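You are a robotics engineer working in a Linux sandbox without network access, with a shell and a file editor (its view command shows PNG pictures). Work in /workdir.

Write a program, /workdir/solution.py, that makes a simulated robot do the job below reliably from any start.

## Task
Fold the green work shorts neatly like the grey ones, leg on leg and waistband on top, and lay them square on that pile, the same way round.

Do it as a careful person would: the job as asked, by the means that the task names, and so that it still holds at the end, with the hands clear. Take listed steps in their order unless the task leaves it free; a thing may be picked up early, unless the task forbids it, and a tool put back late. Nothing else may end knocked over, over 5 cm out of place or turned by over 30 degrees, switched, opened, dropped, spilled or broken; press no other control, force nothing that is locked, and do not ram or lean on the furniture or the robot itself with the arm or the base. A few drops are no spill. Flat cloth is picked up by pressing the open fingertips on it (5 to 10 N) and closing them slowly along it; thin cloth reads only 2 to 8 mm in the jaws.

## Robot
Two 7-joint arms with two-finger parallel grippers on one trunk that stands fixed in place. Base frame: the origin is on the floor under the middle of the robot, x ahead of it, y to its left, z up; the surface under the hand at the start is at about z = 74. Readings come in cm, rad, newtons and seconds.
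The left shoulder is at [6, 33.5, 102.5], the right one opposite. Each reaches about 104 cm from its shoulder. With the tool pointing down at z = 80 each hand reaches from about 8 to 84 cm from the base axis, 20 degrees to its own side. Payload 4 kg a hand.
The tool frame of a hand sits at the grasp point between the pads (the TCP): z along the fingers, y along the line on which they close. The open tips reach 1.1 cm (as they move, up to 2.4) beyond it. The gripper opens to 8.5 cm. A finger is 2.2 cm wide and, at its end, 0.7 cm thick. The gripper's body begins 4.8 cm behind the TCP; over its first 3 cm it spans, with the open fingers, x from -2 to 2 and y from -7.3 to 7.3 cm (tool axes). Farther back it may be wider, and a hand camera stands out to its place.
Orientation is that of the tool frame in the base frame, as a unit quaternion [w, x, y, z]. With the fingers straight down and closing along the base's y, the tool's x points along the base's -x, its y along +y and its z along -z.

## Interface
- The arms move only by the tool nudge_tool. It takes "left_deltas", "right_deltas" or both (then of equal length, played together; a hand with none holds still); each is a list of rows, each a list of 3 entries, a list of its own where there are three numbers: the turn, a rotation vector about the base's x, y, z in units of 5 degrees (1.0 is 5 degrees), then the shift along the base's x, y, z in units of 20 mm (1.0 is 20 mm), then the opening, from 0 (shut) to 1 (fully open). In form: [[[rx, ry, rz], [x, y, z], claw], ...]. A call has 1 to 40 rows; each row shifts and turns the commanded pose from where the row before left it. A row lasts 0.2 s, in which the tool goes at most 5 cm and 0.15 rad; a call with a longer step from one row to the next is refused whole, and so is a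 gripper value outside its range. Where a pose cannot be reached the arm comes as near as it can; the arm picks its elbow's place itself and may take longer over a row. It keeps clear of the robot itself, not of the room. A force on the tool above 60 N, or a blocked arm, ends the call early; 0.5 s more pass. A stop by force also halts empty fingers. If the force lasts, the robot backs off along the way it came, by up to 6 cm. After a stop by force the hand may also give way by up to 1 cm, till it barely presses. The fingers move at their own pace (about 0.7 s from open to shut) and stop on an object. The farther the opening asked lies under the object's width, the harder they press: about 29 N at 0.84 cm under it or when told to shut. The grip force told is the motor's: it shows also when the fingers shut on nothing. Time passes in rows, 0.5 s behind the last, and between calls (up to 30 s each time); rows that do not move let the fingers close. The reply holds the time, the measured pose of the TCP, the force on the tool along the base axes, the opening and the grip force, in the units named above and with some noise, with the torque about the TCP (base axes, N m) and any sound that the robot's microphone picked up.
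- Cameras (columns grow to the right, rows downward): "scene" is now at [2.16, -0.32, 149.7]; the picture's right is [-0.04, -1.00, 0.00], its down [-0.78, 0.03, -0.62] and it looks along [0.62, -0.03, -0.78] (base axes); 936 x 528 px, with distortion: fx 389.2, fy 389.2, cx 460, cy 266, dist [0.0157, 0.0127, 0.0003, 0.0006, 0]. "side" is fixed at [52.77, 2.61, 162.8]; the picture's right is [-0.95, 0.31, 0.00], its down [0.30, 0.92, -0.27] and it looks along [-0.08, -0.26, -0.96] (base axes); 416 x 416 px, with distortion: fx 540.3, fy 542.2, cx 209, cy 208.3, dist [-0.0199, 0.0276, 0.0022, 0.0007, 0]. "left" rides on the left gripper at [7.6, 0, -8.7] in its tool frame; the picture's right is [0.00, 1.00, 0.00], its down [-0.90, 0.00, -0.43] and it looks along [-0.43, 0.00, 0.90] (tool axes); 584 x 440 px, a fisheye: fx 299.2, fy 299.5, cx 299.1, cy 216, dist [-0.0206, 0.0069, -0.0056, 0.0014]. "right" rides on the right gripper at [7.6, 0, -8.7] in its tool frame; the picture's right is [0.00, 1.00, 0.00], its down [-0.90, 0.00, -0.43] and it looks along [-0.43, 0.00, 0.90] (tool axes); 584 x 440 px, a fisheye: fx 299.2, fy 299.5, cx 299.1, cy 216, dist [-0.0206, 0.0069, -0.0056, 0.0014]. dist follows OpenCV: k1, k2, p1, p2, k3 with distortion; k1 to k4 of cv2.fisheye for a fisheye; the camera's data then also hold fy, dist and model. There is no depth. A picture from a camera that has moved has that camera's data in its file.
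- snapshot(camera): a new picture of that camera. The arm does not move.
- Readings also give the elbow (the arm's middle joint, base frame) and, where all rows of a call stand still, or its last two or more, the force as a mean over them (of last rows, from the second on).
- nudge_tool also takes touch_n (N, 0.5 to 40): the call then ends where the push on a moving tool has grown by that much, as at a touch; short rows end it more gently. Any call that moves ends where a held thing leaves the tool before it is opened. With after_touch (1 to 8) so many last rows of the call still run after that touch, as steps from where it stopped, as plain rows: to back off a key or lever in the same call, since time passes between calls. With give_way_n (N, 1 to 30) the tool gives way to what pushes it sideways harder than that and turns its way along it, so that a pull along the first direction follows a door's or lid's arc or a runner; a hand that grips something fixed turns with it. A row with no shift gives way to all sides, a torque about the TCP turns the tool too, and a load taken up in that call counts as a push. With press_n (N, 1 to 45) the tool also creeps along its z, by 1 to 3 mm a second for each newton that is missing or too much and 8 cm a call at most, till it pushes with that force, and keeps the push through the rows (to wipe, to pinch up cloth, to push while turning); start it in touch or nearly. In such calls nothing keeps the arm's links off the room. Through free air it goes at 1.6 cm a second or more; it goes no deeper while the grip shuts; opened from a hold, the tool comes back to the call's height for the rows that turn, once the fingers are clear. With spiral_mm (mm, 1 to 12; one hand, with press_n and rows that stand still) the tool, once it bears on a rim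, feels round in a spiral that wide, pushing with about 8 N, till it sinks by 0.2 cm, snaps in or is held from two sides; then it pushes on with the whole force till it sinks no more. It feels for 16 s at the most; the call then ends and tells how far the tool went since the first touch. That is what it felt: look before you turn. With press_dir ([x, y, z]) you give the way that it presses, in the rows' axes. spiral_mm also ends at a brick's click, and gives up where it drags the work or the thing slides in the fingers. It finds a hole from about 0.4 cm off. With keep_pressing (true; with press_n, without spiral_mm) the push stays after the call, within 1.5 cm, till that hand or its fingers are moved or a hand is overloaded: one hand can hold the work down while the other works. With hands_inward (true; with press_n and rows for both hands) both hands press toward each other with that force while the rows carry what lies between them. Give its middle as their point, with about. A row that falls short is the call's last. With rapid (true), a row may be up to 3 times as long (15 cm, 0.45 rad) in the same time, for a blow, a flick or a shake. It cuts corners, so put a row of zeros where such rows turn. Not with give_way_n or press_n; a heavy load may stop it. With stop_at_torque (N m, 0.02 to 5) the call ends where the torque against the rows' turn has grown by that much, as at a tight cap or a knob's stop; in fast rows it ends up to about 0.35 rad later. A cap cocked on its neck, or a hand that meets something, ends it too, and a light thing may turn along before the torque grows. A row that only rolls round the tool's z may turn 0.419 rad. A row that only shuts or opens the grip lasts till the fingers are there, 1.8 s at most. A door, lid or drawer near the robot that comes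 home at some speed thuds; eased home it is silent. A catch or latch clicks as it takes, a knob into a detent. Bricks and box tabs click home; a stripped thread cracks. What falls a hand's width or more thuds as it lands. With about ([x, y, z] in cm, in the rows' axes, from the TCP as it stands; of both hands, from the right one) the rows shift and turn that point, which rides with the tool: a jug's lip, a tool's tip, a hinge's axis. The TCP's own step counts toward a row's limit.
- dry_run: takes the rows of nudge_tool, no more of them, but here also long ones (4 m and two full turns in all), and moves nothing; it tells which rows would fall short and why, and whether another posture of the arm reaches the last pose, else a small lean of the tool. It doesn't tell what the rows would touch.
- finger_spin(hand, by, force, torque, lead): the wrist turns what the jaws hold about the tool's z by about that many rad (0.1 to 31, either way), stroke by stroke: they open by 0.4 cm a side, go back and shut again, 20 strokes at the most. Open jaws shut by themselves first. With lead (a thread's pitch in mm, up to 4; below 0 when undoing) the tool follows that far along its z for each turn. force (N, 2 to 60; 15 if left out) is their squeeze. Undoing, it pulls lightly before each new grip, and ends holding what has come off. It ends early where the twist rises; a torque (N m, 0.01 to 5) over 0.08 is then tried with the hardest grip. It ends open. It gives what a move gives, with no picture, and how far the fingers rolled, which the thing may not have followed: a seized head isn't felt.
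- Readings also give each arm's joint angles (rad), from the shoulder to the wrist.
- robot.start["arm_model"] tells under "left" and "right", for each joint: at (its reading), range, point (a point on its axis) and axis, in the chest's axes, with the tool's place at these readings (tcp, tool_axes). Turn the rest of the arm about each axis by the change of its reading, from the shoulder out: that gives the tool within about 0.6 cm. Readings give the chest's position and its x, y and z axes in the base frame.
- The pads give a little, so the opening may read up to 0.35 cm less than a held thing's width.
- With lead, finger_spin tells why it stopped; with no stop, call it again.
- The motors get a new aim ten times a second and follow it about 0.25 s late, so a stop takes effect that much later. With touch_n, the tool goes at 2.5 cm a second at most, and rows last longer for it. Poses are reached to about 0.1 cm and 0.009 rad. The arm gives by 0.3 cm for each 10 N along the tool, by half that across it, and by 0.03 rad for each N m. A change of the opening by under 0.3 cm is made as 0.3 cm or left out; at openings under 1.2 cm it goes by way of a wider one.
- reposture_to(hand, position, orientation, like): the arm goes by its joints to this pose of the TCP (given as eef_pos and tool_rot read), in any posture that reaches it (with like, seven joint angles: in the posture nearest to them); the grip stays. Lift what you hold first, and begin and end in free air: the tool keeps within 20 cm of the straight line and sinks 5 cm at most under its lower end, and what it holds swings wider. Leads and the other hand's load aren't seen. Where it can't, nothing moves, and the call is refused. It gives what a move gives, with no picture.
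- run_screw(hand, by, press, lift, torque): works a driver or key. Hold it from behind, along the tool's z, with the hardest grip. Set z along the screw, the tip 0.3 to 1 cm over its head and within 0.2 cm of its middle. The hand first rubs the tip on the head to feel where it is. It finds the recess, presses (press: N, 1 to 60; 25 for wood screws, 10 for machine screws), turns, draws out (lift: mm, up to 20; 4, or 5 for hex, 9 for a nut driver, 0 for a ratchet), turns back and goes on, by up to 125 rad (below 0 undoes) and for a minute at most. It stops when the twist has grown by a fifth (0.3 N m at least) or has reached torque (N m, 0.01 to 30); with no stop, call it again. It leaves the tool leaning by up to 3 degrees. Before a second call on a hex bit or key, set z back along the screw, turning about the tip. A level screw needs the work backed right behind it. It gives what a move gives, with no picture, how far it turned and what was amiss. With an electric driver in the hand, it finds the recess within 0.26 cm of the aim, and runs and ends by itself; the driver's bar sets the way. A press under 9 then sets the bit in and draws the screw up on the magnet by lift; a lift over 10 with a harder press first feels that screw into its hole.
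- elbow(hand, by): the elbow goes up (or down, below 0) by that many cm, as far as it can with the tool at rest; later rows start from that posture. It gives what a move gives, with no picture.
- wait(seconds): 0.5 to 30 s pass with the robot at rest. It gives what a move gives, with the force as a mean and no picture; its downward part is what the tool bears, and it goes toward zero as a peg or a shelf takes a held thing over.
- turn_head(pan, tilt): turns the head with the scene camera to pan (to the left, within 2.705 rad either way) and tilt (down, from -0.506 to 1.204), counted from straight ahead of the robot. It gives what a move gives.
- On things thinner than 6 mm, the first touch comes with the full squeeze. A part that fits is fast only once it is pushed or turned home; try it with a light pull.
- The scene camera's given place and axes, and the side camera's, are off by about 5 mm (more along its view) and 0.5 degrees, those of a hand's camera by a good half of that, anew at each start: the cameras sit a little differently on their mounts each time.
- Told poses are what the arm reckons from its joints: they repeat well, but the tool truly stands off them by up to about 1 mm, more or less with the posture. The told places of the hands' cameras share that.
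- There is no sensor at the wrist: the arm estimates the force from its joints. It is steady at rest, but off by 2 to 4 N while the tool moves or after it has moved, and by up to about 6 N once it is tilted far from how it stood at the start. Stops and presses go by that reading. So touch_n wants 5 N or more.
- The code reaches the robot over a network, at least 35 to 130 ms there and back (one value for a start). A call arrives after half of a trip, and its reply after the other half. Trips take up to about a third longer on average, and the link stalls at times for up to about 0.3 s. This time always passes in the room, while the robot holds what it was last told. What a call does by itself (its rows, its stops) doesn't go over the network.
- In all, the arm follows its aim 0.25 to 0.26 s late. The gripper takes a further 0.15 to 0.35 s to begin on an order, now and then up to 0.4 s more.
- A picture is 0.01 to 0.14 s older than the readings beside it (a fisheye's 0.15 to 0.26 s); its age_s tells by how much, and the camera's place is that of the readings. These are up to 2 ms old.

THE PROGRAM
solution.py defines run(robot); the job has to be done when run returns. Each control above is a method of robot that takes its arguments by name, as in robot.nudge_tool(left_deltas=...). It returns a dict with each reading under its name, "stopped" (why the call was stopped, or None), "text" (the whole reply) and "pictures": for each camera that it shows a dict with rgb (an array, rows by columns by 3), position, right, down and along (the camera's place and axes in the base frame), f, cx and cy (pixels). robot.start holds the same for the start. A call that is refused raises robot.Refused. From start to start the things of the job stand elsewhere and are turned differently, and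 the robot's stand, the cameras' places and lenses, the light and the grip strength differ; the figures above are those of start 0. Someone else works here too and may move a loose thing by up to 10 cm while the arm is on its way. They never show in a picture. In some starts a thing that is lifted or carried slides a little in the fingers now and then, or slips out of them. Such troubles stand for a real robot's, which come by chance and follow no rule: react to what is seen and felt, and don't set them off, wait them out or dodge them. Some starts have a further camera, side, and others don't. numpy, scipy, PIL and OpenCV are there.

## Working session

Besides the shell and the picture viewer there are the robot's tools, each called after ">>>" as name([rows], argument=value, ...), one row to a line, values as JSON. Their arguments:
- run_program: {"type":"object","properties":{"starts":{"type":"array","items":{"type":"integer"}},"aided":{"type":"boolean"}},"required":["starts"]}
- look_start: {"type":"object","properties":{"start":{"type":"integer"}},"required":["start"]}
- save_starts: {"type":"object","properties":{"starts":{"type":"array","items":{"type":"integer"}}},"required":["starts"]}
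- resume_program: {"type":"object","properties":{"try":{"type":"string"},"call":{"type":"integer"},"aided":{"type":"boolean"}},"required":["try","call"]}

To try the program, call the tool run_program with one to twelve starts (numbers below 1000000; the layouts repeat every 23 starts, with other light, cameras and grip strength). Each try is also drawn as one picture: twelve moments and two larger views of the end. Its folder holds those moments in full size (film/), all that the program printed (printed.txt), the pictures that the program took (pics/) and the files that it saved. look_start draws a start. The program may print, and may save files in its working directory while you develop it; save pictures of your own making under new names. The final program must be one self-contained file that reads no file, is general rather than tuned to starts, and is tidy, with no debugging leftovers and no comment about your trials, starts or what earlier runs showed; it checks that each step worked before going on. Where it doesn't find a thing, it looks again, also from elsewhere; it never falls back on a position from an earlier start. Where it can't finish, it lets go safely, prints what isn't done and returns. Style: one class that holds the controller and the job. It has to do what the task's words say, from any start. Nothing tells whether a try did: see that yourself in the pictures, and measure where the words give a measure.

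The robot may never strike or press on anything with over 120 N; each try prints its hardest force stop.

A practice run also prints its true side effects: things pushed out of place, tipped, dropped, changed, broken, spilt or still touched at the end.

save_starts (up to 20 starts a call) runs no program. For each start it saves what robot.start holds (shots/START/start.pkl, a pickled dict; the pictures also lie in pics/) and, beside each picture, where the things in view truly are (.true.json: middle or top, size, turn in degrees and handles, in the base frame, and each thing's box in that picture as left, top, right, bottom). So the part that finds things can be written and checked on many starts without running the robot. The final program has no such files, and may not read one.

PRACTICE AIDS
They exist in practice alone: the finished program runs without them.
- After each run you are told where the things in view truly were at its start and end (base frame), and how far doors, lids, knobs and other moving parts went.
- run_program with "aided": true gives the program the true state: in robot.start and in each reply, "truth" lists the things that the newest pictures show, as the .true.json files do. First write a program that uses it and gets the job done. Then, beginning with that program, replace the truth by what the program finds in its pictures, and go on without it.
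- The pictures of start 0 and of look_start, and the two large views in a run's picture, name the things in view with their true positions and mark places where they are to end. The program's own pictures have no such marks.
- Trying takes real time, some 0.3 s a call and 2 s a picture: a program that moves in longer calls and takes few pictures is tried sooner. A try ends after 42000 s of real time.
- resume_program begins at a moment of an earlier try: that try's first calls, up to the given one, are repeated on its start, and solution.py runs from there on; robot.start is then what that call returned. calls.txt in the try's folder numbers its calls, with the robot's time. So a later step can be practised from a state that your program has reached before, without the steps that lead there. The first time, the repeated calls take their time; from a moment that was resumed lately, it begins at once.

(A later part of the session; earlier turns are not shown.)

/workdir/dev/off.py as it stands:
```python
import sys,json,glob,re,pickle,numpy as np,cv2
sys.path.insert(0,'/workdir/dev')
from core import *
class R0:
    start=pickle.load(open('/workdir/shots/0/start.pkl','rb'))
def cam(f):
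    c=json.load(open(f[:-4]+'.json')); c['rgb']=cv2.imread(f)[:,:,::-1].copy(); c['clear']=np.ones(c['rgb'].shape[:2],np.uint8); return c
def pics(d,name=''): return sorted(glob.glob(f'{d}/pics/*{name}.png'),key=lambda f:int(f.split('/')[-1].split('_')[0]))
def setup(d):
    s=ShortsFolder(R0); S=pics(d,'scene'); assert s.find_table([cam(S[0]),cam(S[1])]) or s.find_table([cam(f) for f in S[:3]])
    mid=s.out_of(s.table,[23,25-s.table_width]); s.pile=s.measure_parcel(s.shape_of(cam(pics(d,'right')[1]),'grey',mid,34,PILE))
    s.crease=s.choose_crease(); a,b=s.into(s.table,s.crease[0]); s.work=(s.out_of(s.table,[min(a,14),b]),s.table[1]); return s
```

>>> run_program(starts=[312,313,314,315,316,317,318,319,320,321,322,323])

```text
start 312: the program ran to its end; ended at 207 s after 98 calls; force stops 0; side effects: none; picture: runs/092_start312/film.png
truly, at the start (base frame, cm): green shorts middle [49.9, 5.1, 77.3], its own corners (two of the hem, then the upper outer ends) [[45.3, 6.6, 74.1], [44.7, -5.2, 74.1], [55.5, -7.6, 74.4], [59.4, 7.0, 74.3]], the middle of its top edge [51.4, -2.7, 74.1], 19% lying open; folded grey shorts middle [54.0, -41.3, 76.4], turned -84.0 degrees; notched end middle [40.5, 47.8, 82.5], turned -85.0 degrees; folded grey shorts middle [52.3, -43.0, 74.8], turned -87.0 degrees
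truly, at the end (base frame, cm): green shorts middle [53.2, -40.3, 78.2], its own corners (two of the hem, then the upper outer ends) [[61.6, -56.7, 78.2], [61.4, -55.9, 77.1], [68.3, -41.5, 79.8], [67.5, -44.9, 77.6]], the middle of its top edge [66.8, -27.5, 77.6], 31% lying open; notched end middle [40.5, 47.8, 82.5], turned -85.0 degrees; plain end middle [40.1, 52.6, 82.5], turned -85.0 degrees; folded grey shorts middle [54.0, -41.3, 76.4], turned -84.0 degrees; folded grey shorts middle [52.3, -43.0, 74.8], turned -87.0 degrees; sample box middle [58.9, 49.7, 82.6], turned -85.0 degrees

start 313: the program ran to its end; ended at 941 s after 466 calls; force stops 0; side effects: none; picture: runs/092_start313/film.png
truly, at the start (base frame, cm): green shorts middle [42.0, -10.2, 77.3], its own corners (two of the hem, then the upper outer ends) [[37.3, -8.9, 74.1], [37.1, -20.7, 74.1], [47.8, -22.8, 74.4], [51.4, -8.1, 74.3]], the middle of its top edge [43.6, -18.0, 74.1], 19% lying open; notched end middle [37.5, 30.5, 82.5], turned -91.0 degrees; folded grey shorts middle [41.8, -59.6, 76.4], turned -90.0 degrees; plain end middle [37.6, 35.3, 82.5], turned -91.0 degrees; sample box middle [56.0, 30.5, 82.6], turned -91.0 degrees; folded grey shorts middle [39.9, -61.0, 74.8], turned -93.0 degrees
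truly, at the end (base frame, cm): green shorts middle [41.6, -56.8, 78.3], its own corners (two of the hem, then the upper outer ends) [[45.2, -72.1, 78.5], [51.4, -72.0, 77.0], [54.6, -62.8, 77.7], [55.9, -60.1, 77.5]], the middle of its top edge [56.2, -45.0, 78.3], 30% lying open; notched end middle [37.5, 30.5, 82.5], turned -91.0 degrees; plain end middle [37.6, 35.3, 82.5], turned -91.0 degrees; folded grey shorts middle [41.8, -59.7, 76.4], turned -90.0 degrees; folded grey shorts middle [39.9, -61.0, 74.8], turned -93.0 degrees; sample box middle [56.0, 30.5, 82.6], turned -91.0 degrees; plywood back middle [39.5, 53.3, 81.1], turned -91.0 degrees
The folded shorts are not the size of the grey ones.
The folded shorts are off the pile's edges and not the size of the grey ones.
Not done: the folded shorts are off the pile's edges.

start 314: the program ran to its end; ended at 204 s after 101 calls; force stops 0; side effects: none; picture: runs/092_start314/film.png
truly, at the start (base frame, cm): green shorts middle [56.8, 3.1, 77.3], its own corners (two of the hem, then the upper outer ends) [[52.4, 5.3, 74.1], [49.7, -6.1, 74.1], [59.8, -10.5, 74.4], [66.4, 3.2, 74.3]], the middle of its top edge [56.7, -4.9, 74.1], 19% lying open; folded grey shorts middle [51.2, -44.8, 76.4], turned -92.0 degrees; folded grey shorts middle [49.3, -46.2, 74.8], turned -95.0 degrees; notched end middle [50.6, 45.4, 82.5], turned -94.0 degrees
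truly, at the end (base frame, cm): green shorts middle [50.6, -44.3, 78.2], its own corners (two of the hem, then the upper outer ends) [[56.1, -62.0, 77.4], [54.9, -58.0, 77.3], [64.5, -50.0, 79.5], [65.0, -50.2, 77.7]], the middle of its top edge [65.7, -32.1, 78.2], 31% lying open; notched end middle [50.6, 45.4, 82.5], turned -94.0 degrees; plain end middle [50.9, 50.2, 82.5], turned -94.0 degrees; folded grey shorts middle [51.2, -44.8, 76.4], turned -92.0 degrees; folded grey shorts middle [49.3, -46.2, 74.8], turned -95.0 degrees; sample box middle [69.1, 44.6, 82.6], turned -94.0 degrees

start 315: the program ran to its end; ended at 209 s after 100 calls; force stops 0; side effects: none; picture: runs/092_start315/film.png
truly, at the start (base frame, cm): green shorts middle [46.4, 11.0, 77.3], its own corners (two of the hem, then the upper outer ends) [[41.6, 10.5, 74.1], [45.6, -0.6, 74.1], [56.4, 1.3, 74.4], [54.5, 16.3, 74.3]], the middle of its top edge [50.7, 4.3, 74.1], 19% lying open; sample box middle [55.3, 51.8, 82.6], turned -90.0 degrees; notched end middle [36.8, 51.4, 82.5], turned -90.0 degrees; plain end middle [36.8, 56.2, 82.5], turned -90.0 degrees; folded grey shorts middle [42.9, -38.6, 76.4], turned -89.0 degrees; folded grey shorts middle [41.0, -40.1, 74.8], turned -91.0 degrees
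truly, at the end (base frame, cm): green shorts middle [42.1, -36.4, 78.2], its own corners (two of the hem, then the upper outer ends) [[51.1, -51.7, 80.8], [49.2, -51.9, 78.6], [56.0, -40.6, 80.0], [56.6, -40.9, 78.1]], the middle of its top edge [56.1, -23.2, 78.9], 30% lying open; notched end middle [36.8, 51.4, 82.5], turned -90.0 degrees; folded grey shorts middle [42.9, -38.6, 76.4], turned -89.0 degrees; folded grey shorts middle [41.0, -40.1, 74.8], turned -91.0 degrees; sample box middle [55.3, 51.8, 82.6], turned -90.0 degrees

start 316: the program ran to its end; ended at 203 s after 100 calls; force stops 0; side effects: none; picture: runs/092_start316/film.png
truly, at the start (base frame, cm): green shorts middle [52.0, -0.2, 77.3], its own corners (two of the hem, then the upper outer ends) [[47.1, -0.4, 74.1], [50.5, -11.7, 74.1], [61.4, -10.3, 74.4], [60.3, 4.8, 74.3]], the middle of its top edge [55.9, -7.1, 74.1], 19% lying open; notched end middle [55.9, 42.5, 82.5], turned -99.0 degrees; folded grey shorts middle [47.3, -47.3, 76.4], turned -98.0 degrees; folded grey shorts middle [45.2, -48.5, 74.8], turned -101.0 degrees; plain end middle [56.7, 47.2, 82.5], turned -99.0 degrees
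truly, at the end (base frame, cm): green shorts middle [46.0, -46.0, 78.2], its own corners (two of the hem, then the upper outer ends) [[50.8, -63.2, 77.8], [47.7, -63.4, 77.3], [60.5, -51.8, 79.4], [59.8, -52.6, 78.1]], the middle of its top edge [61.2, -34.9, 77.4], 30% lying open; notched end middle [55.9, 42.5, 82.5], turned -99.0 degrees; plain end middle [56.7, 47.2, 82.5], turned -99.0 degrees; folded grey shorts middle [47.3, -47.3, 76.4], turned -98.0 degrees; folded grey shorts middle [45.2, -48.5, 74.8], turned -101.0 degrees; sample box middle [74.2, 39.8, 82.6], turned -99.0 degrees; plywood back middle [61.1, 64.8, 81.1], turned -99.0 degrees

start 317: the program ran to its end; ended at 224 s after 99 calls; force stops 0; side effects: none; picture: runs/092_start317/film.png
truly, at the start (base frame, cm): green shorts middle [62.0, 29.3, 77.3], its own corners (two of the hem, then the upper outer ends) [[57.5, 27.6, 74.1], [64.2, 18.0, 74.1], [74.2, 22.7, 74.4], [68.4, 36.6, 74.3]], the middle of its top edge [67.9, 24.0, 74.1], 19% lying open; notched end middle [28.4, 57.5, 82.5], turned -55.0 degrees; sample box middle [43.3, 68.5, 82.6], turned -55.0 degrees; plain end middle [25.6, 61.4, 82.5], turned -55.0 degrees
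truly, at the end (base frame, cm): green shorts middle [84.8, -12.5, 78.3], its own corners (two of the hem, then the upper outer ends) [[100.7, -22.4, 76.9], [97.5, -25.0, 75.8], [98.3, -8.2, 80.3], [98.5, -9.6, 77.8]], the middle of its top edge [89.7, 5.8, 77.7], 30% lying open; notched end middle [28.4, 57.5, 82.5], turned -55.0 degrees; plain end middle [25.6, 61.4, 82.5], turned -55.0 degrees; folded grey shorts middle [85.4, -12.4, 76.4], turned -54.0 degrees; folded grey shorts middle [84.7, -14.7, 74.8], turned -56.0 degrees; sample box middle [43.3, 68.5, 82.6], turned -55.0 degrees; plywood back middle [16.4, 77.0, 81.1], turned -55.0 degrees

start 318: the program ran to its end; ended at 828 s after 416 calls; force stops 0; side effects: none; picture: runs/092_start318/film.png
truly, at the start (base frame, cm): green shorts middle [51.5, -25.6, 77.3], its own corners (two of the hem, then the upper outer ends) [[47.5, -22.9, 74.1], [43.6, -34.0, 74.1], [53.2, -39.4, 74.4], [61.2, -26.5, 74.3]], the middle of its top edge [50.7, -33.5, 74.1], 18% lying open; notched end middle [53.6, 15.2, 82.5], turned -104.0 degrees; folded grey shorts middle [38.1, -73.6, 76.4], turned -103.0 degrees; folded grey shorts middle [35.9, -74.6, 74.8], turned -105.0 degrees; plain end middle [54.8, 19.9, 82.5], turned -104.0 degrees; sample box middle [71.7, 11.2, 82.6], turned -104.0 degrees
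truly, at the end (base frame, cm): green shorts middle [36.9, -73.1, 78.2], its own corners (two of the hem, then the upper outer ends) [[39.2, -91.1, 79.5], [36.1, -89.4, 78.6], [48.5, -81.7, 80.1], [48.6, -82.4, 77.3]], the middle of its top edge [54.8, -67.5, 77.7], 30% lying open; notched end middle [53.6, 15.2, 82.5], turned -104.0 degrees; plain end middle [54.8, 19.9, 82.5], turned -104.0 degrees; folded grey shorts middle [37.8, -73.9, 76.4], turned -105.0 degrees; folded grey shorts middle [35.9, -74.6, 74.8], turned -105.0 degrees; sample box middle [71.7, 11.2, 82.6], turned -104.0 degrees; plywood back middle [60.6, 37.1, 81.1], turned -104.0 degrees
Setback: a move fell 32 cm short (None).
Setback: the cloth is not where it was.

start 319: the program ran to its end; ended at 218 s after 99 calls; force stops 0; side effects: none; picture: runs/092_start319/film.png
truly, at the start (base frame, cm): green shorts middle [62.0, -21.0, 77.3], its own corners (two of the hem, then the upper outer ends) [[57.9, -18.4, 74.1], [54.2, -29.6, 74.1], [63.8, -34.8, 74.4], [71.6, -21.8, 74.3]], the middle of its top edge [61.2, -29.0, 74.1], 19% lying open; folded grey shorts middle [49.9, -64.9, 76.4], turned -94.0 degrees; folded grey shorts middle [47.9, -66.2, 74.8], turned -97.0 degrees; notched end middle [52.5, 25.3, 82.5], turned -96.0 degrees; plain end middle [53.0, 30.0, 82.5], turned -96.0 degrees; sample box middle [71.0, 23.8, 82.6], turned -96.0 degrees
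truly, at the end (base frame, cm): green shorts middle [50.2, -64.4, 78.3], its own corners (two of the hem, then the upper outer ends) [[55.4, -82.9, 78.1], [53.9, -80.5, 77.3], [63.9, -69.4, 79.6], [64.1, -70.5, 77.1]], the middle of its top edge [65.9, -52.5, 78.1], 31% lying open; notched end middle [52.5, 25.3, 82.5], turned -96.0 degrees; plain end middle [53.0, 30.0, 82.5], turned -96.0 degrees; folded grey shorts middle [49.9, -64.9, 76.4], turned -94.0 degrees; folded grey shorts middle [47.9, -66.2, 74.8], turned -97.0 degrees; sample box middle [71.0, 23.8, 82.6], turned -96.0 degrees; plywood back middle [56.3, 47.9, 81.1], turned -96.0 degrees

start 320: the program ran to its end; ended at 220 s after 103 calls; force stops 0; side effects: none; picture: runs/092_start320/film.png
truly, at the start (base frame, cm): green shorts middle [59.9, -25.5, 77.3], its own corners (two of the hem, then the upper outer ends) [[55.4, -23.5, 74.1], [53.5, -35.1, 74.1], [63.8, -38.8, 74.4], [69.5, -24.8, 74.3]], the middle of its top edge [60.4, -33.4, 74.1], 19% lying open; notched end middle [56.0, 20.7, 82.5], turned -104.0 degrees; folded grey shorts middle [40.5, -68.2, 76.4], turned -103.0 degrees; plain end middle [57.1, 25.3, 82.5], turned -104.0 degrees; folded grey shorts middle [38.3, -69.1, 74.8], turned -105.0 degrees
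truly, at the end (base frame, cm): green shorts middle [38.8, -66.7, 78.2], its own corners (two of the hem, then the upper outer ends) [[44.5, -84.2, 79.2], [41.9, -83.6, 77.4], [51.7, -75.1, 79.4], [50.4, -75.1, 77.8]], the middle of its top edge [55.8, -58.1, 78.2], 30% lying open; notched end middle [56.0, 20.7, 82.5], turned -104.0 degrees; plain end middle [57.1, 25.3, 82.5], turned -104.0 degrees; folded grey shorts middle [40.5, -68.2, 76.4], turned -103.0 degrees; folded grey shorts middle [38.3, -69.1, 74.8], turned -105.0 degrees; sample box middle [74.0, 16.6, 82.6], turned -104.0 degrees; plywood back middle [62.9, 42.6, 81.1], turned -104.0 degrees

start 321: the program ran to its end; ended at 214 s after 100 calls; force stops 0; side effects: none; picture: runs/092_start321/film.png
truly, at the start (base frame, cm): green shorts middle [54.2, -21.9, 77.3], its own corners (two of the hem, then the upper outer ends) [[50.0, -19.4, 74.1], [46.7, -30.7, 74.1], [56.6, -35.5, 74.4], [63.9, -22.2, 74.3]], the middle of its top edge [53.8, -29.8, 74.1], 19% lying open; folded grey shorts middle [48.1, -72.0, 76.4], turned -92.0 degrees; folded grey shorts middle [46.2, -73.4, 74.8], turned -94.0 degrees; notched end middle [46.3, 18.1, 82.5], turned -93.0 degrees; plain end middle [46.5, 22.9, 82.5], turned -93.0 degrees; sample box middle [64.8, 17.6, 82.6], turned -93.0 degrees
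truly, at the end (base frame, cm): green shorts middle [47.0, -71.2, 78.2], its own corners (two of the hem, then the upper outer ends) [[54.7, -88.1, 78.4], [52.7, -85.9, 77.8], [60.7, -76.8, 80.0], [60.4, -78.5, 77.6]], the middle of its top edge [62.8, -61.6, 77.6], 30% lying open; folded grey shorts middle [48.1, -72.0, 76.4], turned -92.0 degrees; folded grey shorts middle [46.2, -73.4, 74.8], turned -94.0 degrees; sample box middle [64.8, 17.6, 82.6], turned -93.0 degrees

start 322: the program ran to its end; ended at 360 s after 180 calls; force stops 0; side effects: none; picture: runs/092_start322/film.png
truly, at the start (base frame, cm): green shorts middle [58.8, -9.6, 77.3], its own corners (two of the hem, then the upper outer ends) [[53.9, -9.7, 74.1], [57.1, -21.0, 74.1], [68.1, -19.9, 74.4], [67.2, -4.8, 74.3]], the middle of its top edge [62.6, -16.6, 74.1], 19% lying open; folded grey shorts middle [64.0, -49.4, 76.4], turned -83.0 degrees; folded grey shorts middle [62.3, -51.0, 74.8], turned -85.0 degrees; notched end middle [48.2, 39.4, 82.5], turned -84.0 degrees; plain end middle [47.7, 44.2, 82.5], turned -84.0 degrees
truly, at the end (base frame, cm): green shorts middle [62.6, -48.3, 78.2], its own corners (two of the hem, then the upper outer ends) [[67.3, -64.0, 78.4], [72.5, -63.9, 77.7], [77.2, -51.6, 78.3], [76.9, -50.3, 79.0]], the middle of its top edge [75.3, -33.7, 79.1], 30% lying open; notched end middle [48.2, 39.4, 82.5], turned -84.0 degrees; plain end middle [47.7, 44.2, 82.5], turned -84.0 degrees; folded grey shorts middle [64.0, -49.4, 76.4], turned -83.0 degrees; folded grey shorts middle [62.3, -51.0, 74.8], turned -85.0 degrees; sample box middle [66.5, 41.8, 82.6], turned -84.0 degrees; plywood back middle [47.2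, 62.4, 81.1], turned -84.0 degrees
The lower leg doesn't lie flat.
Setback: the cloth is not where it was.

start 323: the program ran to its end; ended at 1429 s after 755 calls; force stops 0; side effects: none; picture: runs/092_start323/film.png
truly, at the start (base frame, cm): green shorts middle [58.1, -19.5, 77.3], its own corners (two of the hem, then the upper outer ends) [[53.4, -18.3, 74.1], [53.3, -30.0, 74.1], [64.1, -32.0, 74.4], [67.5, -17.2, 74.3]], the middle of its top edge [59.8, -27.3, 74.1], 19% lying open; notched end middle [45.6, 30.6, 82.5], turned -91.0 degrees; sample box middle [64.1, 30.7, 82.6], turned -91.0 degrees; plain end middle [45.7, 35.4, 82.5], turned -91.0 degrees; folded grey shorts middle [50.2, -59.4, 76.4], turned -90.0 degrees
truly, at the end (base frame, cm): green shorts middle [48.6, -58.2, 78.3], its own corners (two of the hem, then the upper outer ends) [[56.4, -73.8, 80.6], [57.4, -73.7, 77.9], [61.7, -65.0, 78.5], [62.3, -63.5, 78.0]], the middle of its top edge [63.4, -47.5, 79.3], 29% lying open; notched end middle [45.6, 30.6, 82.5], turned -91.0 degrees; plain end middle [45.7, 35.4, 82.5], turned -91.0 degrees; folded grey shorts middle [50.2, -59.5, 76.4], turned -90.0 degrees; folded grey shorts middle [48.3, -60.9, 74.8], turned -92.0 degrees; sample box middle [64.1, 30.7, 82.6], turned -91.0 degrees; plywood back middle [47.6, 53.5, 81.1], turned -91.0 degrees
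The lower leg doesn't lie flat.
The lower leg doesn't lie flat.
The lower leg doesn't lie flat.
Setback: the fold has fallen open.
Setback: the left hand has no cloth.
Setback: the cloth is not where it was.
Setback: the cloth is not where it was.
Setback: the right hand has no cloth.
Setback: the right hand has no cloth.
```

```bash
cd /workdir; cat dev/fin2.py | head -60; python dev/fin2.py '092*'
```

```text
from off import *
ims=[]
for d in sorted(g for a in sys.argv[1:] for g in glob.glob(f'/workdir/runs/{a}')):
    s=setup(d); c=cam(pics(d,'right')[-1]); pile=s.pile['frame']
    s.inspect=lambda hand,colour,point,height,heading=None,radius=34: s.shape_of(c,colour,point,radius,height)
    s.note=lambda *v: print(d[14:],*[np.round(x,1).tolist() if not isinstance(x,str) else x for x in v],'pile %.1f %.1f'%(s.pile['length'],s.pile['width']),end=' ')
    try: print(s.review(0)[1])
    except Exception as e: print(d,e)
    res=.1; A,S=np.meshgrid(np.arange(33,-7,-res),np.arange(5,-37,-res),indexing='ij'); P=s.out_of(pile,np.dstack([A,S]))
    im=s.sample(c,c['rgb'],np.dstack([P,np.full_like(A,PILE+1)]))[:,:,::-1]; im=np.clip(im*(120/max(20,np.median(im[120:260,120:260,1]))),0,255).astype(np.uint8).copy()
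    px=lambda a,b:(int((5-b)/res),int((33-a)/res)); cv2.rectangle(im,px(-.3,.3),px(27.5,-31.4),(255,255,0),1); cv2.putText(im,d[14:],(3,12),0,.45,(0,0,255),1); ims.append(im)
while len(ims)%4: ims.append(ims[0]*0)
cv2.imwrite('/workdir/out/a.png',np.vstack([np.hstack(ims[i:i+4]) for i in range(0,len(ims),4)]))
092_start312 final [0.2, -1.1] 1.2 27.0 29.9 2.0 edges [[0.2, 0.1], [0.2, -0.6]] out 0.6 723.4 pile 26.7 29.7 []
092_start313 final [0.7, 0.2] -0.7 26.8 28.2 2.4 edges [[0.6, 2.5], [0.5, 0.8]] out 0.9 712.2 pile 26.8 29.8 ["off the pile's edges"]
092_start314 final [1.0, -1.0] -2.1 26.4 30.2 -0.3 edges [[-0.0, -1.4], [-0.1, -1.3]] out 0.3 705.4 pile 26.3 29.2 []
092_start315 final [0.4, 0.2] -0.0 26.3 29.9 -1.6 edges [[0.0, 1.2], [-0.7, 0.3]] out 0.5 717.8 pile 26.8 29.8 []
092_start316 final [-0.5, -0.8] 1.1 25.9 30.7 -2.2 edges [[-0.4, -0.6], [-0.7, -0.4]] out 0.5 711.6 pile 26.5 29.5 []
092_start317 final [2.1, -0.2] -4.9 25.9 29.7 -6.0 edges [[-0.4, -0.7], [0.6, -1.0]] out 0.8 713.8 pile 26.7 29.7 []
092_start318 final [1.1, -1.1] -4.8 27.6 29.8 0.2 edges [[-0.8, -1.8], [1.2, -1.4]] out 0.2 719.9 pile 26.7 29.6 []
092_start319 final [1.7, -0.7] -1.9 26.1 30.7 -5.1 edges [[0.6, -1.5], [0.8, -1.0]] out 0.7 718.8 pile 26.4 29.4 []
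092_start320 final [-0.8, -1.4] 0.6 26.2 28.9 2.2 edges [[-1.0, 0.4], [-1.2, -0.9]] out 0.6 700.8 pile 26.4 29.3 []
092_start321 final [1.1, -0.5] -4.3 26.5 28.8 3.9 edges [[-0.2, 0.1], [0.3, -0.8]] out 0.4 703.4 pile 26.5 29.6 []
092_start322 final [0.0, -0.9] -1.1 26.1 29.5 -2.2 edges [[-0.6, -0.2], [-0.9, -0.0]] out 1.1 706.1 pile 26.5 29.5 []
092_start323 final [-0.3, -1.9] -0.1 26.4 28.6 2.2 edges [[-0.3, 0.1], [-0.8, -1.1]] out 1.1 680.8 pile 26.7 29.6 []
```

View /workdir/out/a.png

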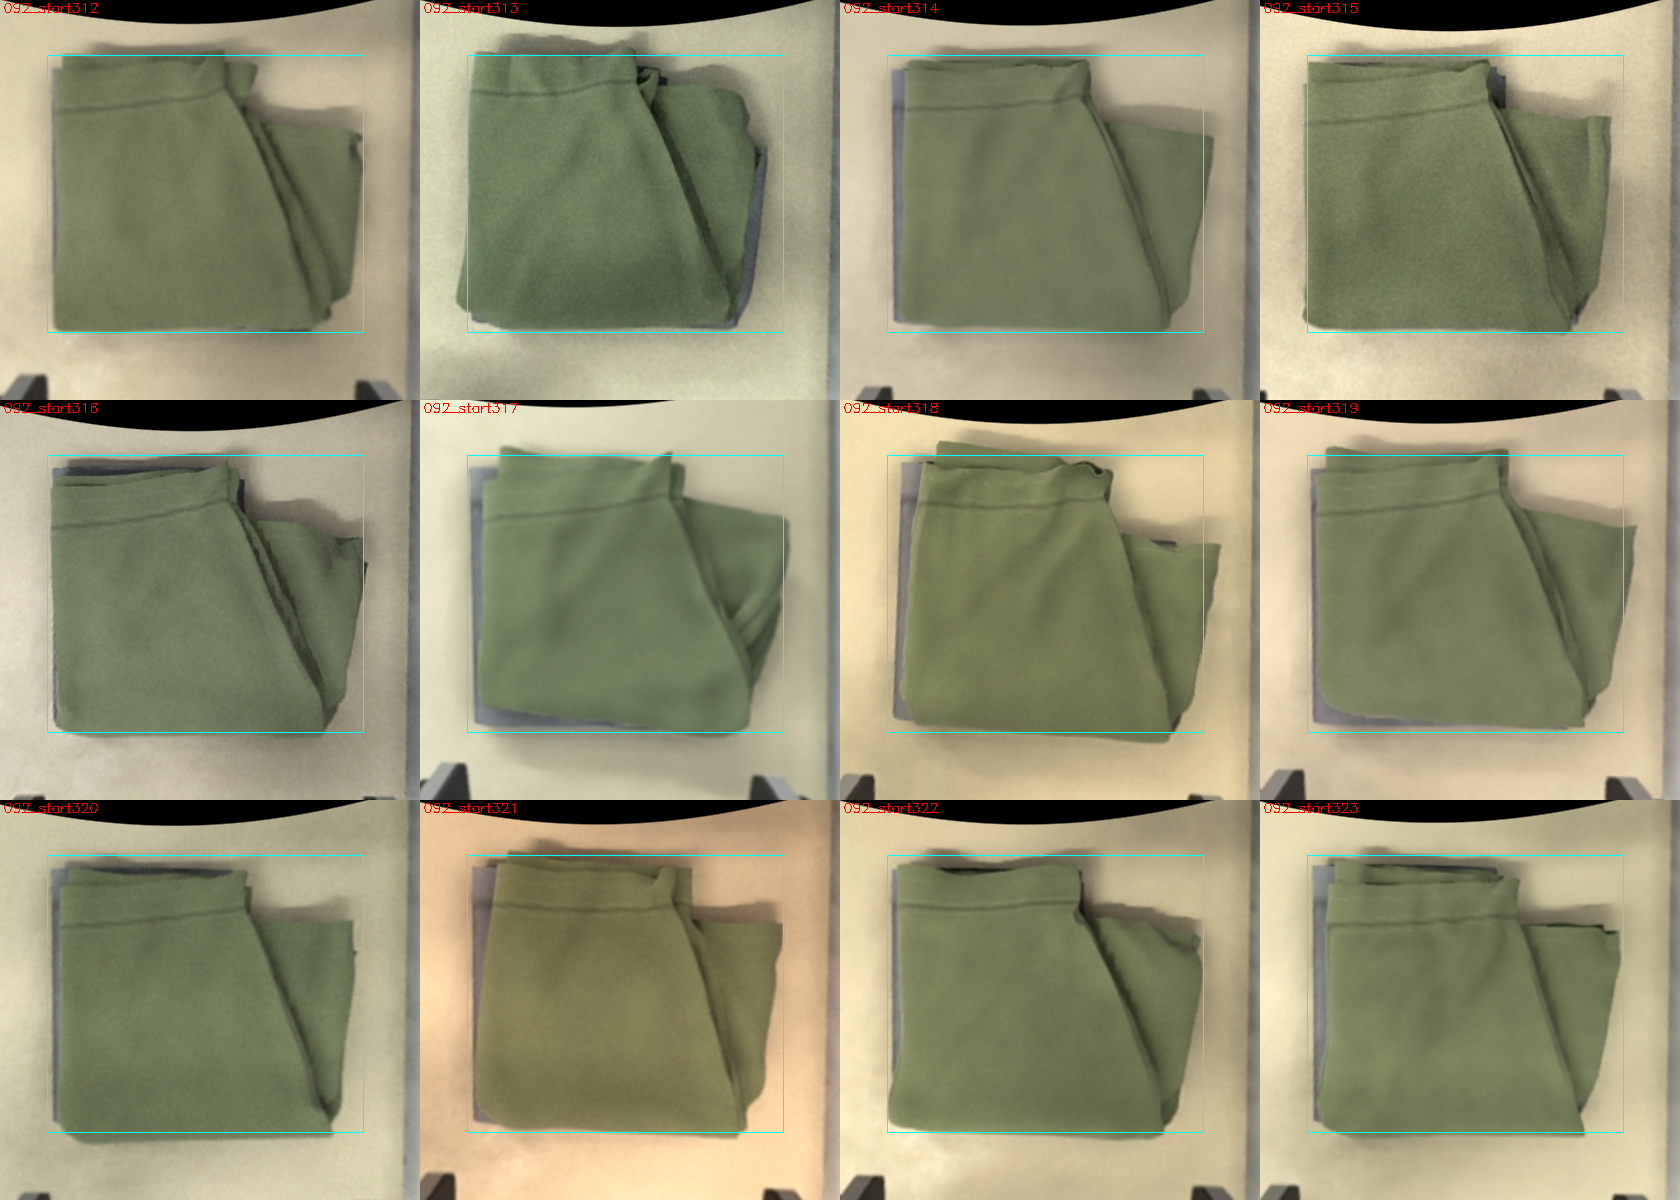

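```bash
cd /workdir; cmp solution.py dev/final_v2.py && echo same; ls runs/092_start323; ls runs/092_start323/film
```

```text
same
calls.txt
film
film.png
pics
printed.txt
solution.py
00_0s.png
01_189s.png
02_589s.png
03_740s.png
04_894s.png
05_992s.png
06_1065s.png
07_1119s.png
08_1197s.png
09_1246s.png
10_1339s.png
11_1429s.png
```

View /workdir/runs/092_start323/film.png

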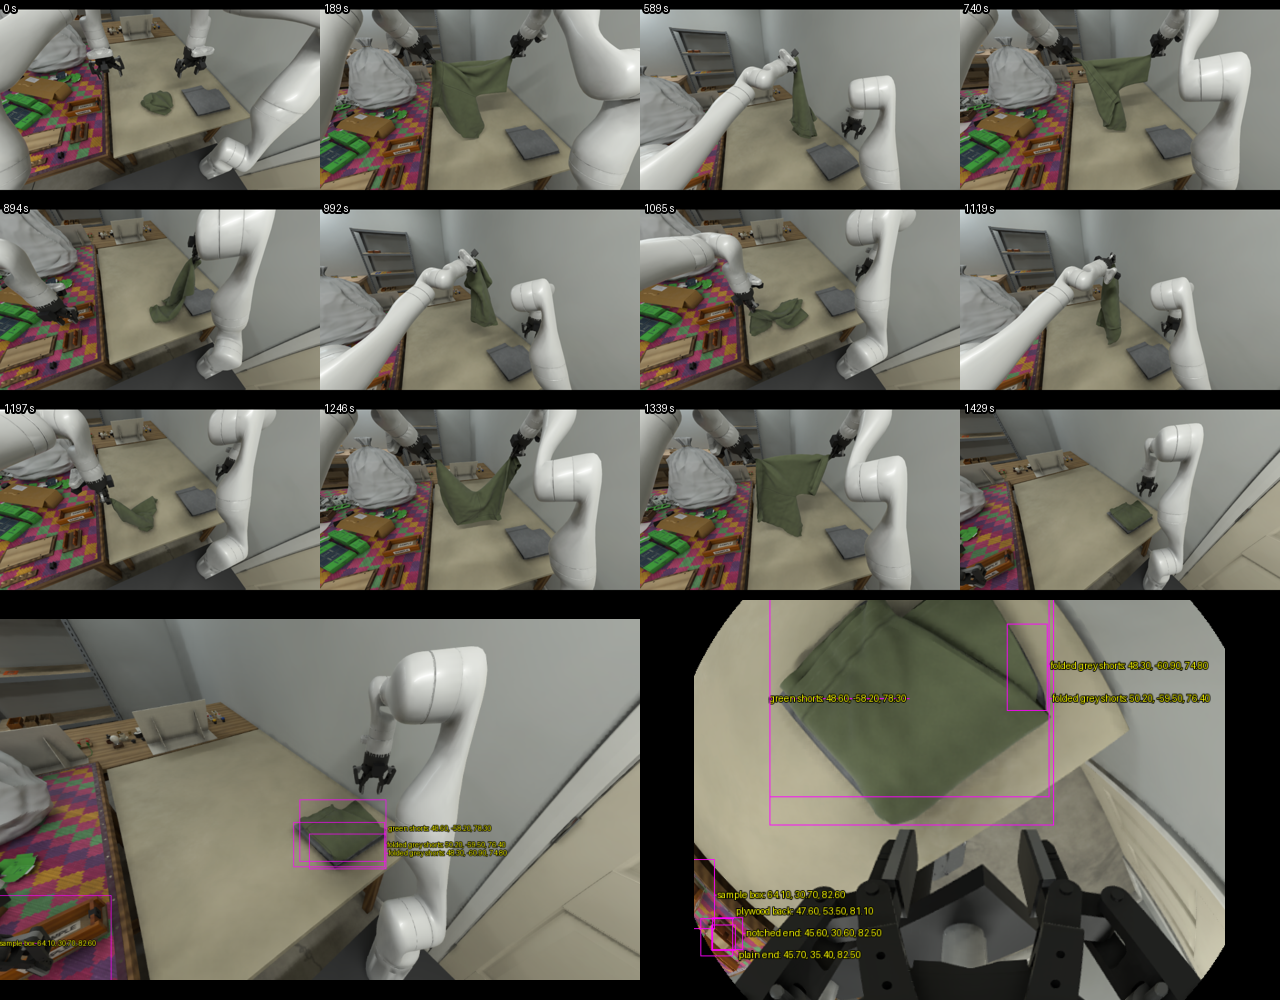

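View /workdir/runs/092_start318/film.png

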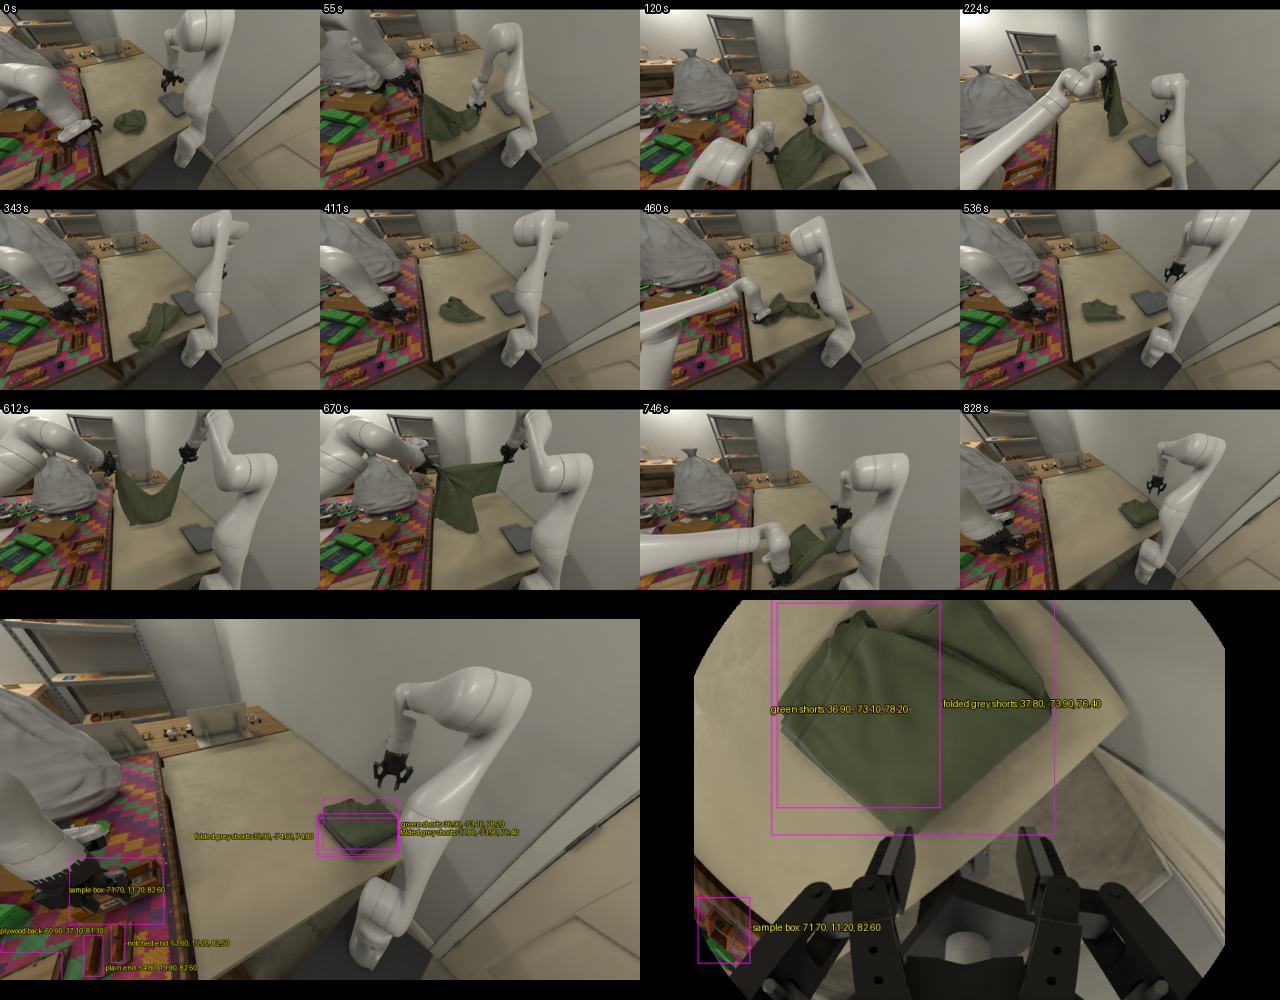

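View /workdir/runs/092_start317/film.png

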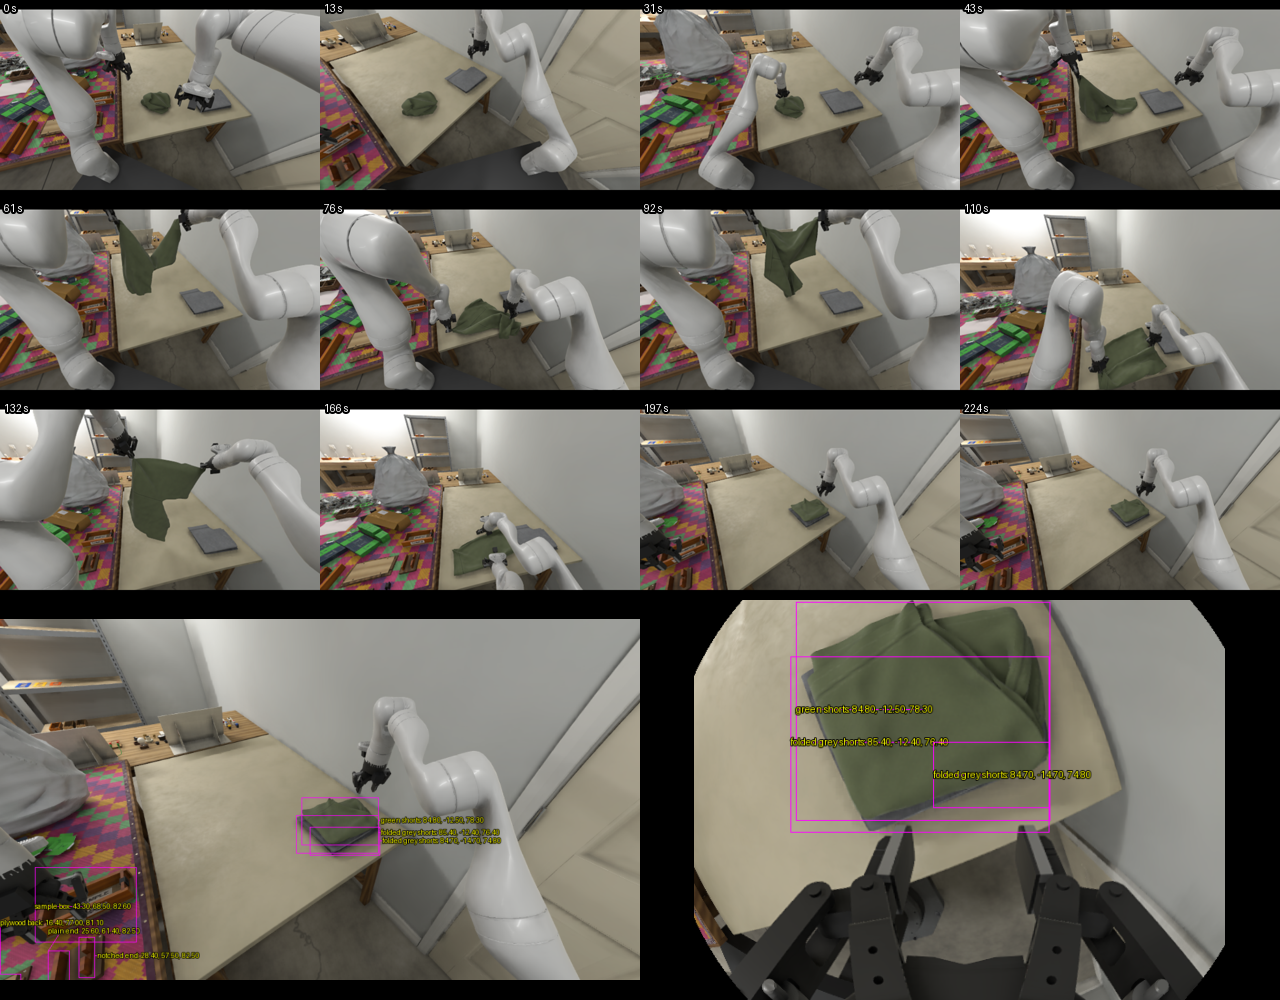

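```bash
cd /workdir; head -c 900 runs/092_start323/calls.txt; echo; for d in runs/092_*; do echo $d $(grep -ci "thud\|left the tool\|leaves\|slip\|blocked" $d/calls.txt); done; grep -i "thud\|left the tool\|leaves\|slip\|blocked\|stopped" runs/092_*/calls.txt | cut -c1-260 | head -30
```

```text
1 5.8 s nudge_tool
2 6.9 s turn_head
3 6.9 s snapshot
4 9.3 s nudge_tool
5 9.4 s snapshot
6 11.7 s nudge_tool
7 12.8 s turn_head
8 12.9 s snapshot
9 15.7 s nudge_tool
10 15.8 s snapshot
11 19.1 s nudge_tool
12 19.2 s snapshot
13 20.2 s nudge_tool
14 21.1 s nudge_tool
15 22.2 s nudge_tool
16 27.8 s nudge_tool
17 33.5 s nudge_tool
18 34.8 s turn_head
19 34.9 s snapshot
20 39.0 s nudge_tool
21 40.4 s turn_head
22 40.4 s snapshot
23 43.6 s nudge_tool
24 43.6 s snapshot
25 45.4 s nudge_tool
26 46.3 s nudge_tool
27 47.5 s nudge_tool
28 53.0 s nudge_tool
29 53.7 s nudge_tool
30 57.0 s nudge_tool
31 59.8 s nudge_tool
32 61.0 s turn_head
33 61.0 s snapshot
34 66.7 s nudge_tool
35 68.2 s nudge_tool
36 69.4 s turn_head
37 69.5 s snapshot
38 72.7 s nudge_tool
39 72.7 s snapshot
40 74.9 s nudge_tool
41 75.0 s snapshot
42 76.1 s nudge_tool
43 77.0 s nudge_tool
44 78.2 s nudge_tool
45 81.1 s nudge_tool
runs/092_start312 0
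runs/092_start313 0
runs/092_start314 0
runs/092_start315 0
runs/092_start316 0
runs/092_start317 0
runs/092_start318 0
runs/092_start319 0
runs/092_start320 0
runs/092_start321 0
runs/092_start322 0
runs/092_start323 0
```

```bash
cd /workdir; cat dev/sh2.py; ls runs/092_start323/pics | grep -c png; grep -n snapshot runs/092_start323/calls.txt | awk '{printf "%d:%s ", NR, $2} END {print ""}'
```

```text
from off import *
d='/workdir/runs/'+sys.argv[1]; a,b=int(sys.argv[2]),int(sys.argv[3])
T=[float(l.split()[1]) for l in open(d+'/calls.txt') if 'snapshot' in l]; F=[f for f in pics(d) if '/000_' not in f]
print(len(T),len(F)); ims=[]
for i,(t,f) in enumerate(zip(T,F)):
    if not a<=i<b: continue
    im=np.uint8(255*(cv2.imread(f)/255.)**0.8)
    if im.shape[1]>900: im=im[20:420,200:730]
    im=cv2.resize(im,(240,181),interpolation=cv2.INTER_AREA); cv2.putText(im,f'{i} {f.split("/")[-1][:-4]} {t:.0f}',(3,12),0,0.45,(0,0,255),1); ims.append(im)
while len(ims)%8: ims.append(ims[0]*0)
cv2.imwrite('/workdir/out/'+(sys.argv[4] if len(sys.argv)>4 else 'a')+'.png',np.vstack([np.hstack(ims[i:i+8]) for i in range(0,len(ims),8)]))
169
1:6.9 2:9.4 3:12.9 4:15.8 5:19.2 6:34.9 7:40.4 8:43.6 9:61.0 10:69.5 11:72.7 12:75.0 13:90.5 14:108.4 15:108.5 16:130.0 17:130.1 18:135.9 19:136.0 20:163.4 21:163.5 22:170.5 23:170.5 24:189.3 25:203.3 26:203.4 27:209.9 28:210.0 29:211.5 30:211.6 31:230.7 32:248.7 33:248.8 34:250.7 35:250.8 36:264.5 37:278.0 38:278.1 39:287.9 40:290.3 41:311.5 42:324.8 43:330.9 44:334.1 45:351.6 46:363.7 47:366.6 48:370.8 49:387.1 50:393.4 51:396.1 52:410.7 53:421.4 54:426.8 55:429.9 56:448.3 57:456.5 58:460.5 59:476.4 60:493.6 61:499.7 62:503.1 63:507.5 64:520.0 65:526.6 66:530.1 67:545.6 68:556.3 69:561.6 70:565.0 71:580.9 72:589.4 73:595.5 74:598.8 75:613.0 76:622.0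 77:627.3 78:630.4 79:644.1 80:652.4 81:659.2 82:662.3 83:681.0 84:692.7 85:695.9 86:710.0 87:719.2 88:723.5 89:739.5 90:757.6 91:762.6 92:766.3 93:770.3 94:785.9 95:791.6 96:795.7 97:810.0 98:820.8 99:826.4 100:830.1 101:845.4 102:856.0 103:861.9 104:865.6 105:880.4 106:889.4 107:894.5 108:897.8 109:913.3 110:922.8 111:928.3 112:931.4 113:948.8 114:958.7 115:963.9 116:967.4 117:981.7 118:991.7 119:998.6 120:1002.0 121:1003.2 122:1019.2 123:1027.8 124:1031.1 125:1048.0 126:1058.6 127:1065.1 128:1068.0 129:1082.1 130:1090.4 131:1102.5 132:1106.3 133:1118.8 134:1125.1 135:1129.0 136:1144.8 137:1153.6 138:1157.8 139:1175.5 140:1191.0 141:1196.7 142:1200.0 143:1214.0 144:1224.0 145:1229.3 146:1232.4 147:1246.4 148:1258.4 149:1261.7 150:1277.6 151:1286.0 152:1290.2 153:1305.4 154:1323.1 155:1323.2 156:1325.2 157:1325.2 158:1338.9 159:1352.3 160:1352.4 161:1363.4 162:1365.8 163:1390.4 164:1406.0 165:1425.2 
```

```bash
cd /workdir; python dev/sh2.py 092_start323 38 94 a; python dev/sh2.py 092_start323 94 150 b; cmp solution.py runs/092_start323/solution.py && echo "solution.py is the version that was run"
```

```text
165 165
165 165
solution.py is the version that was run
```

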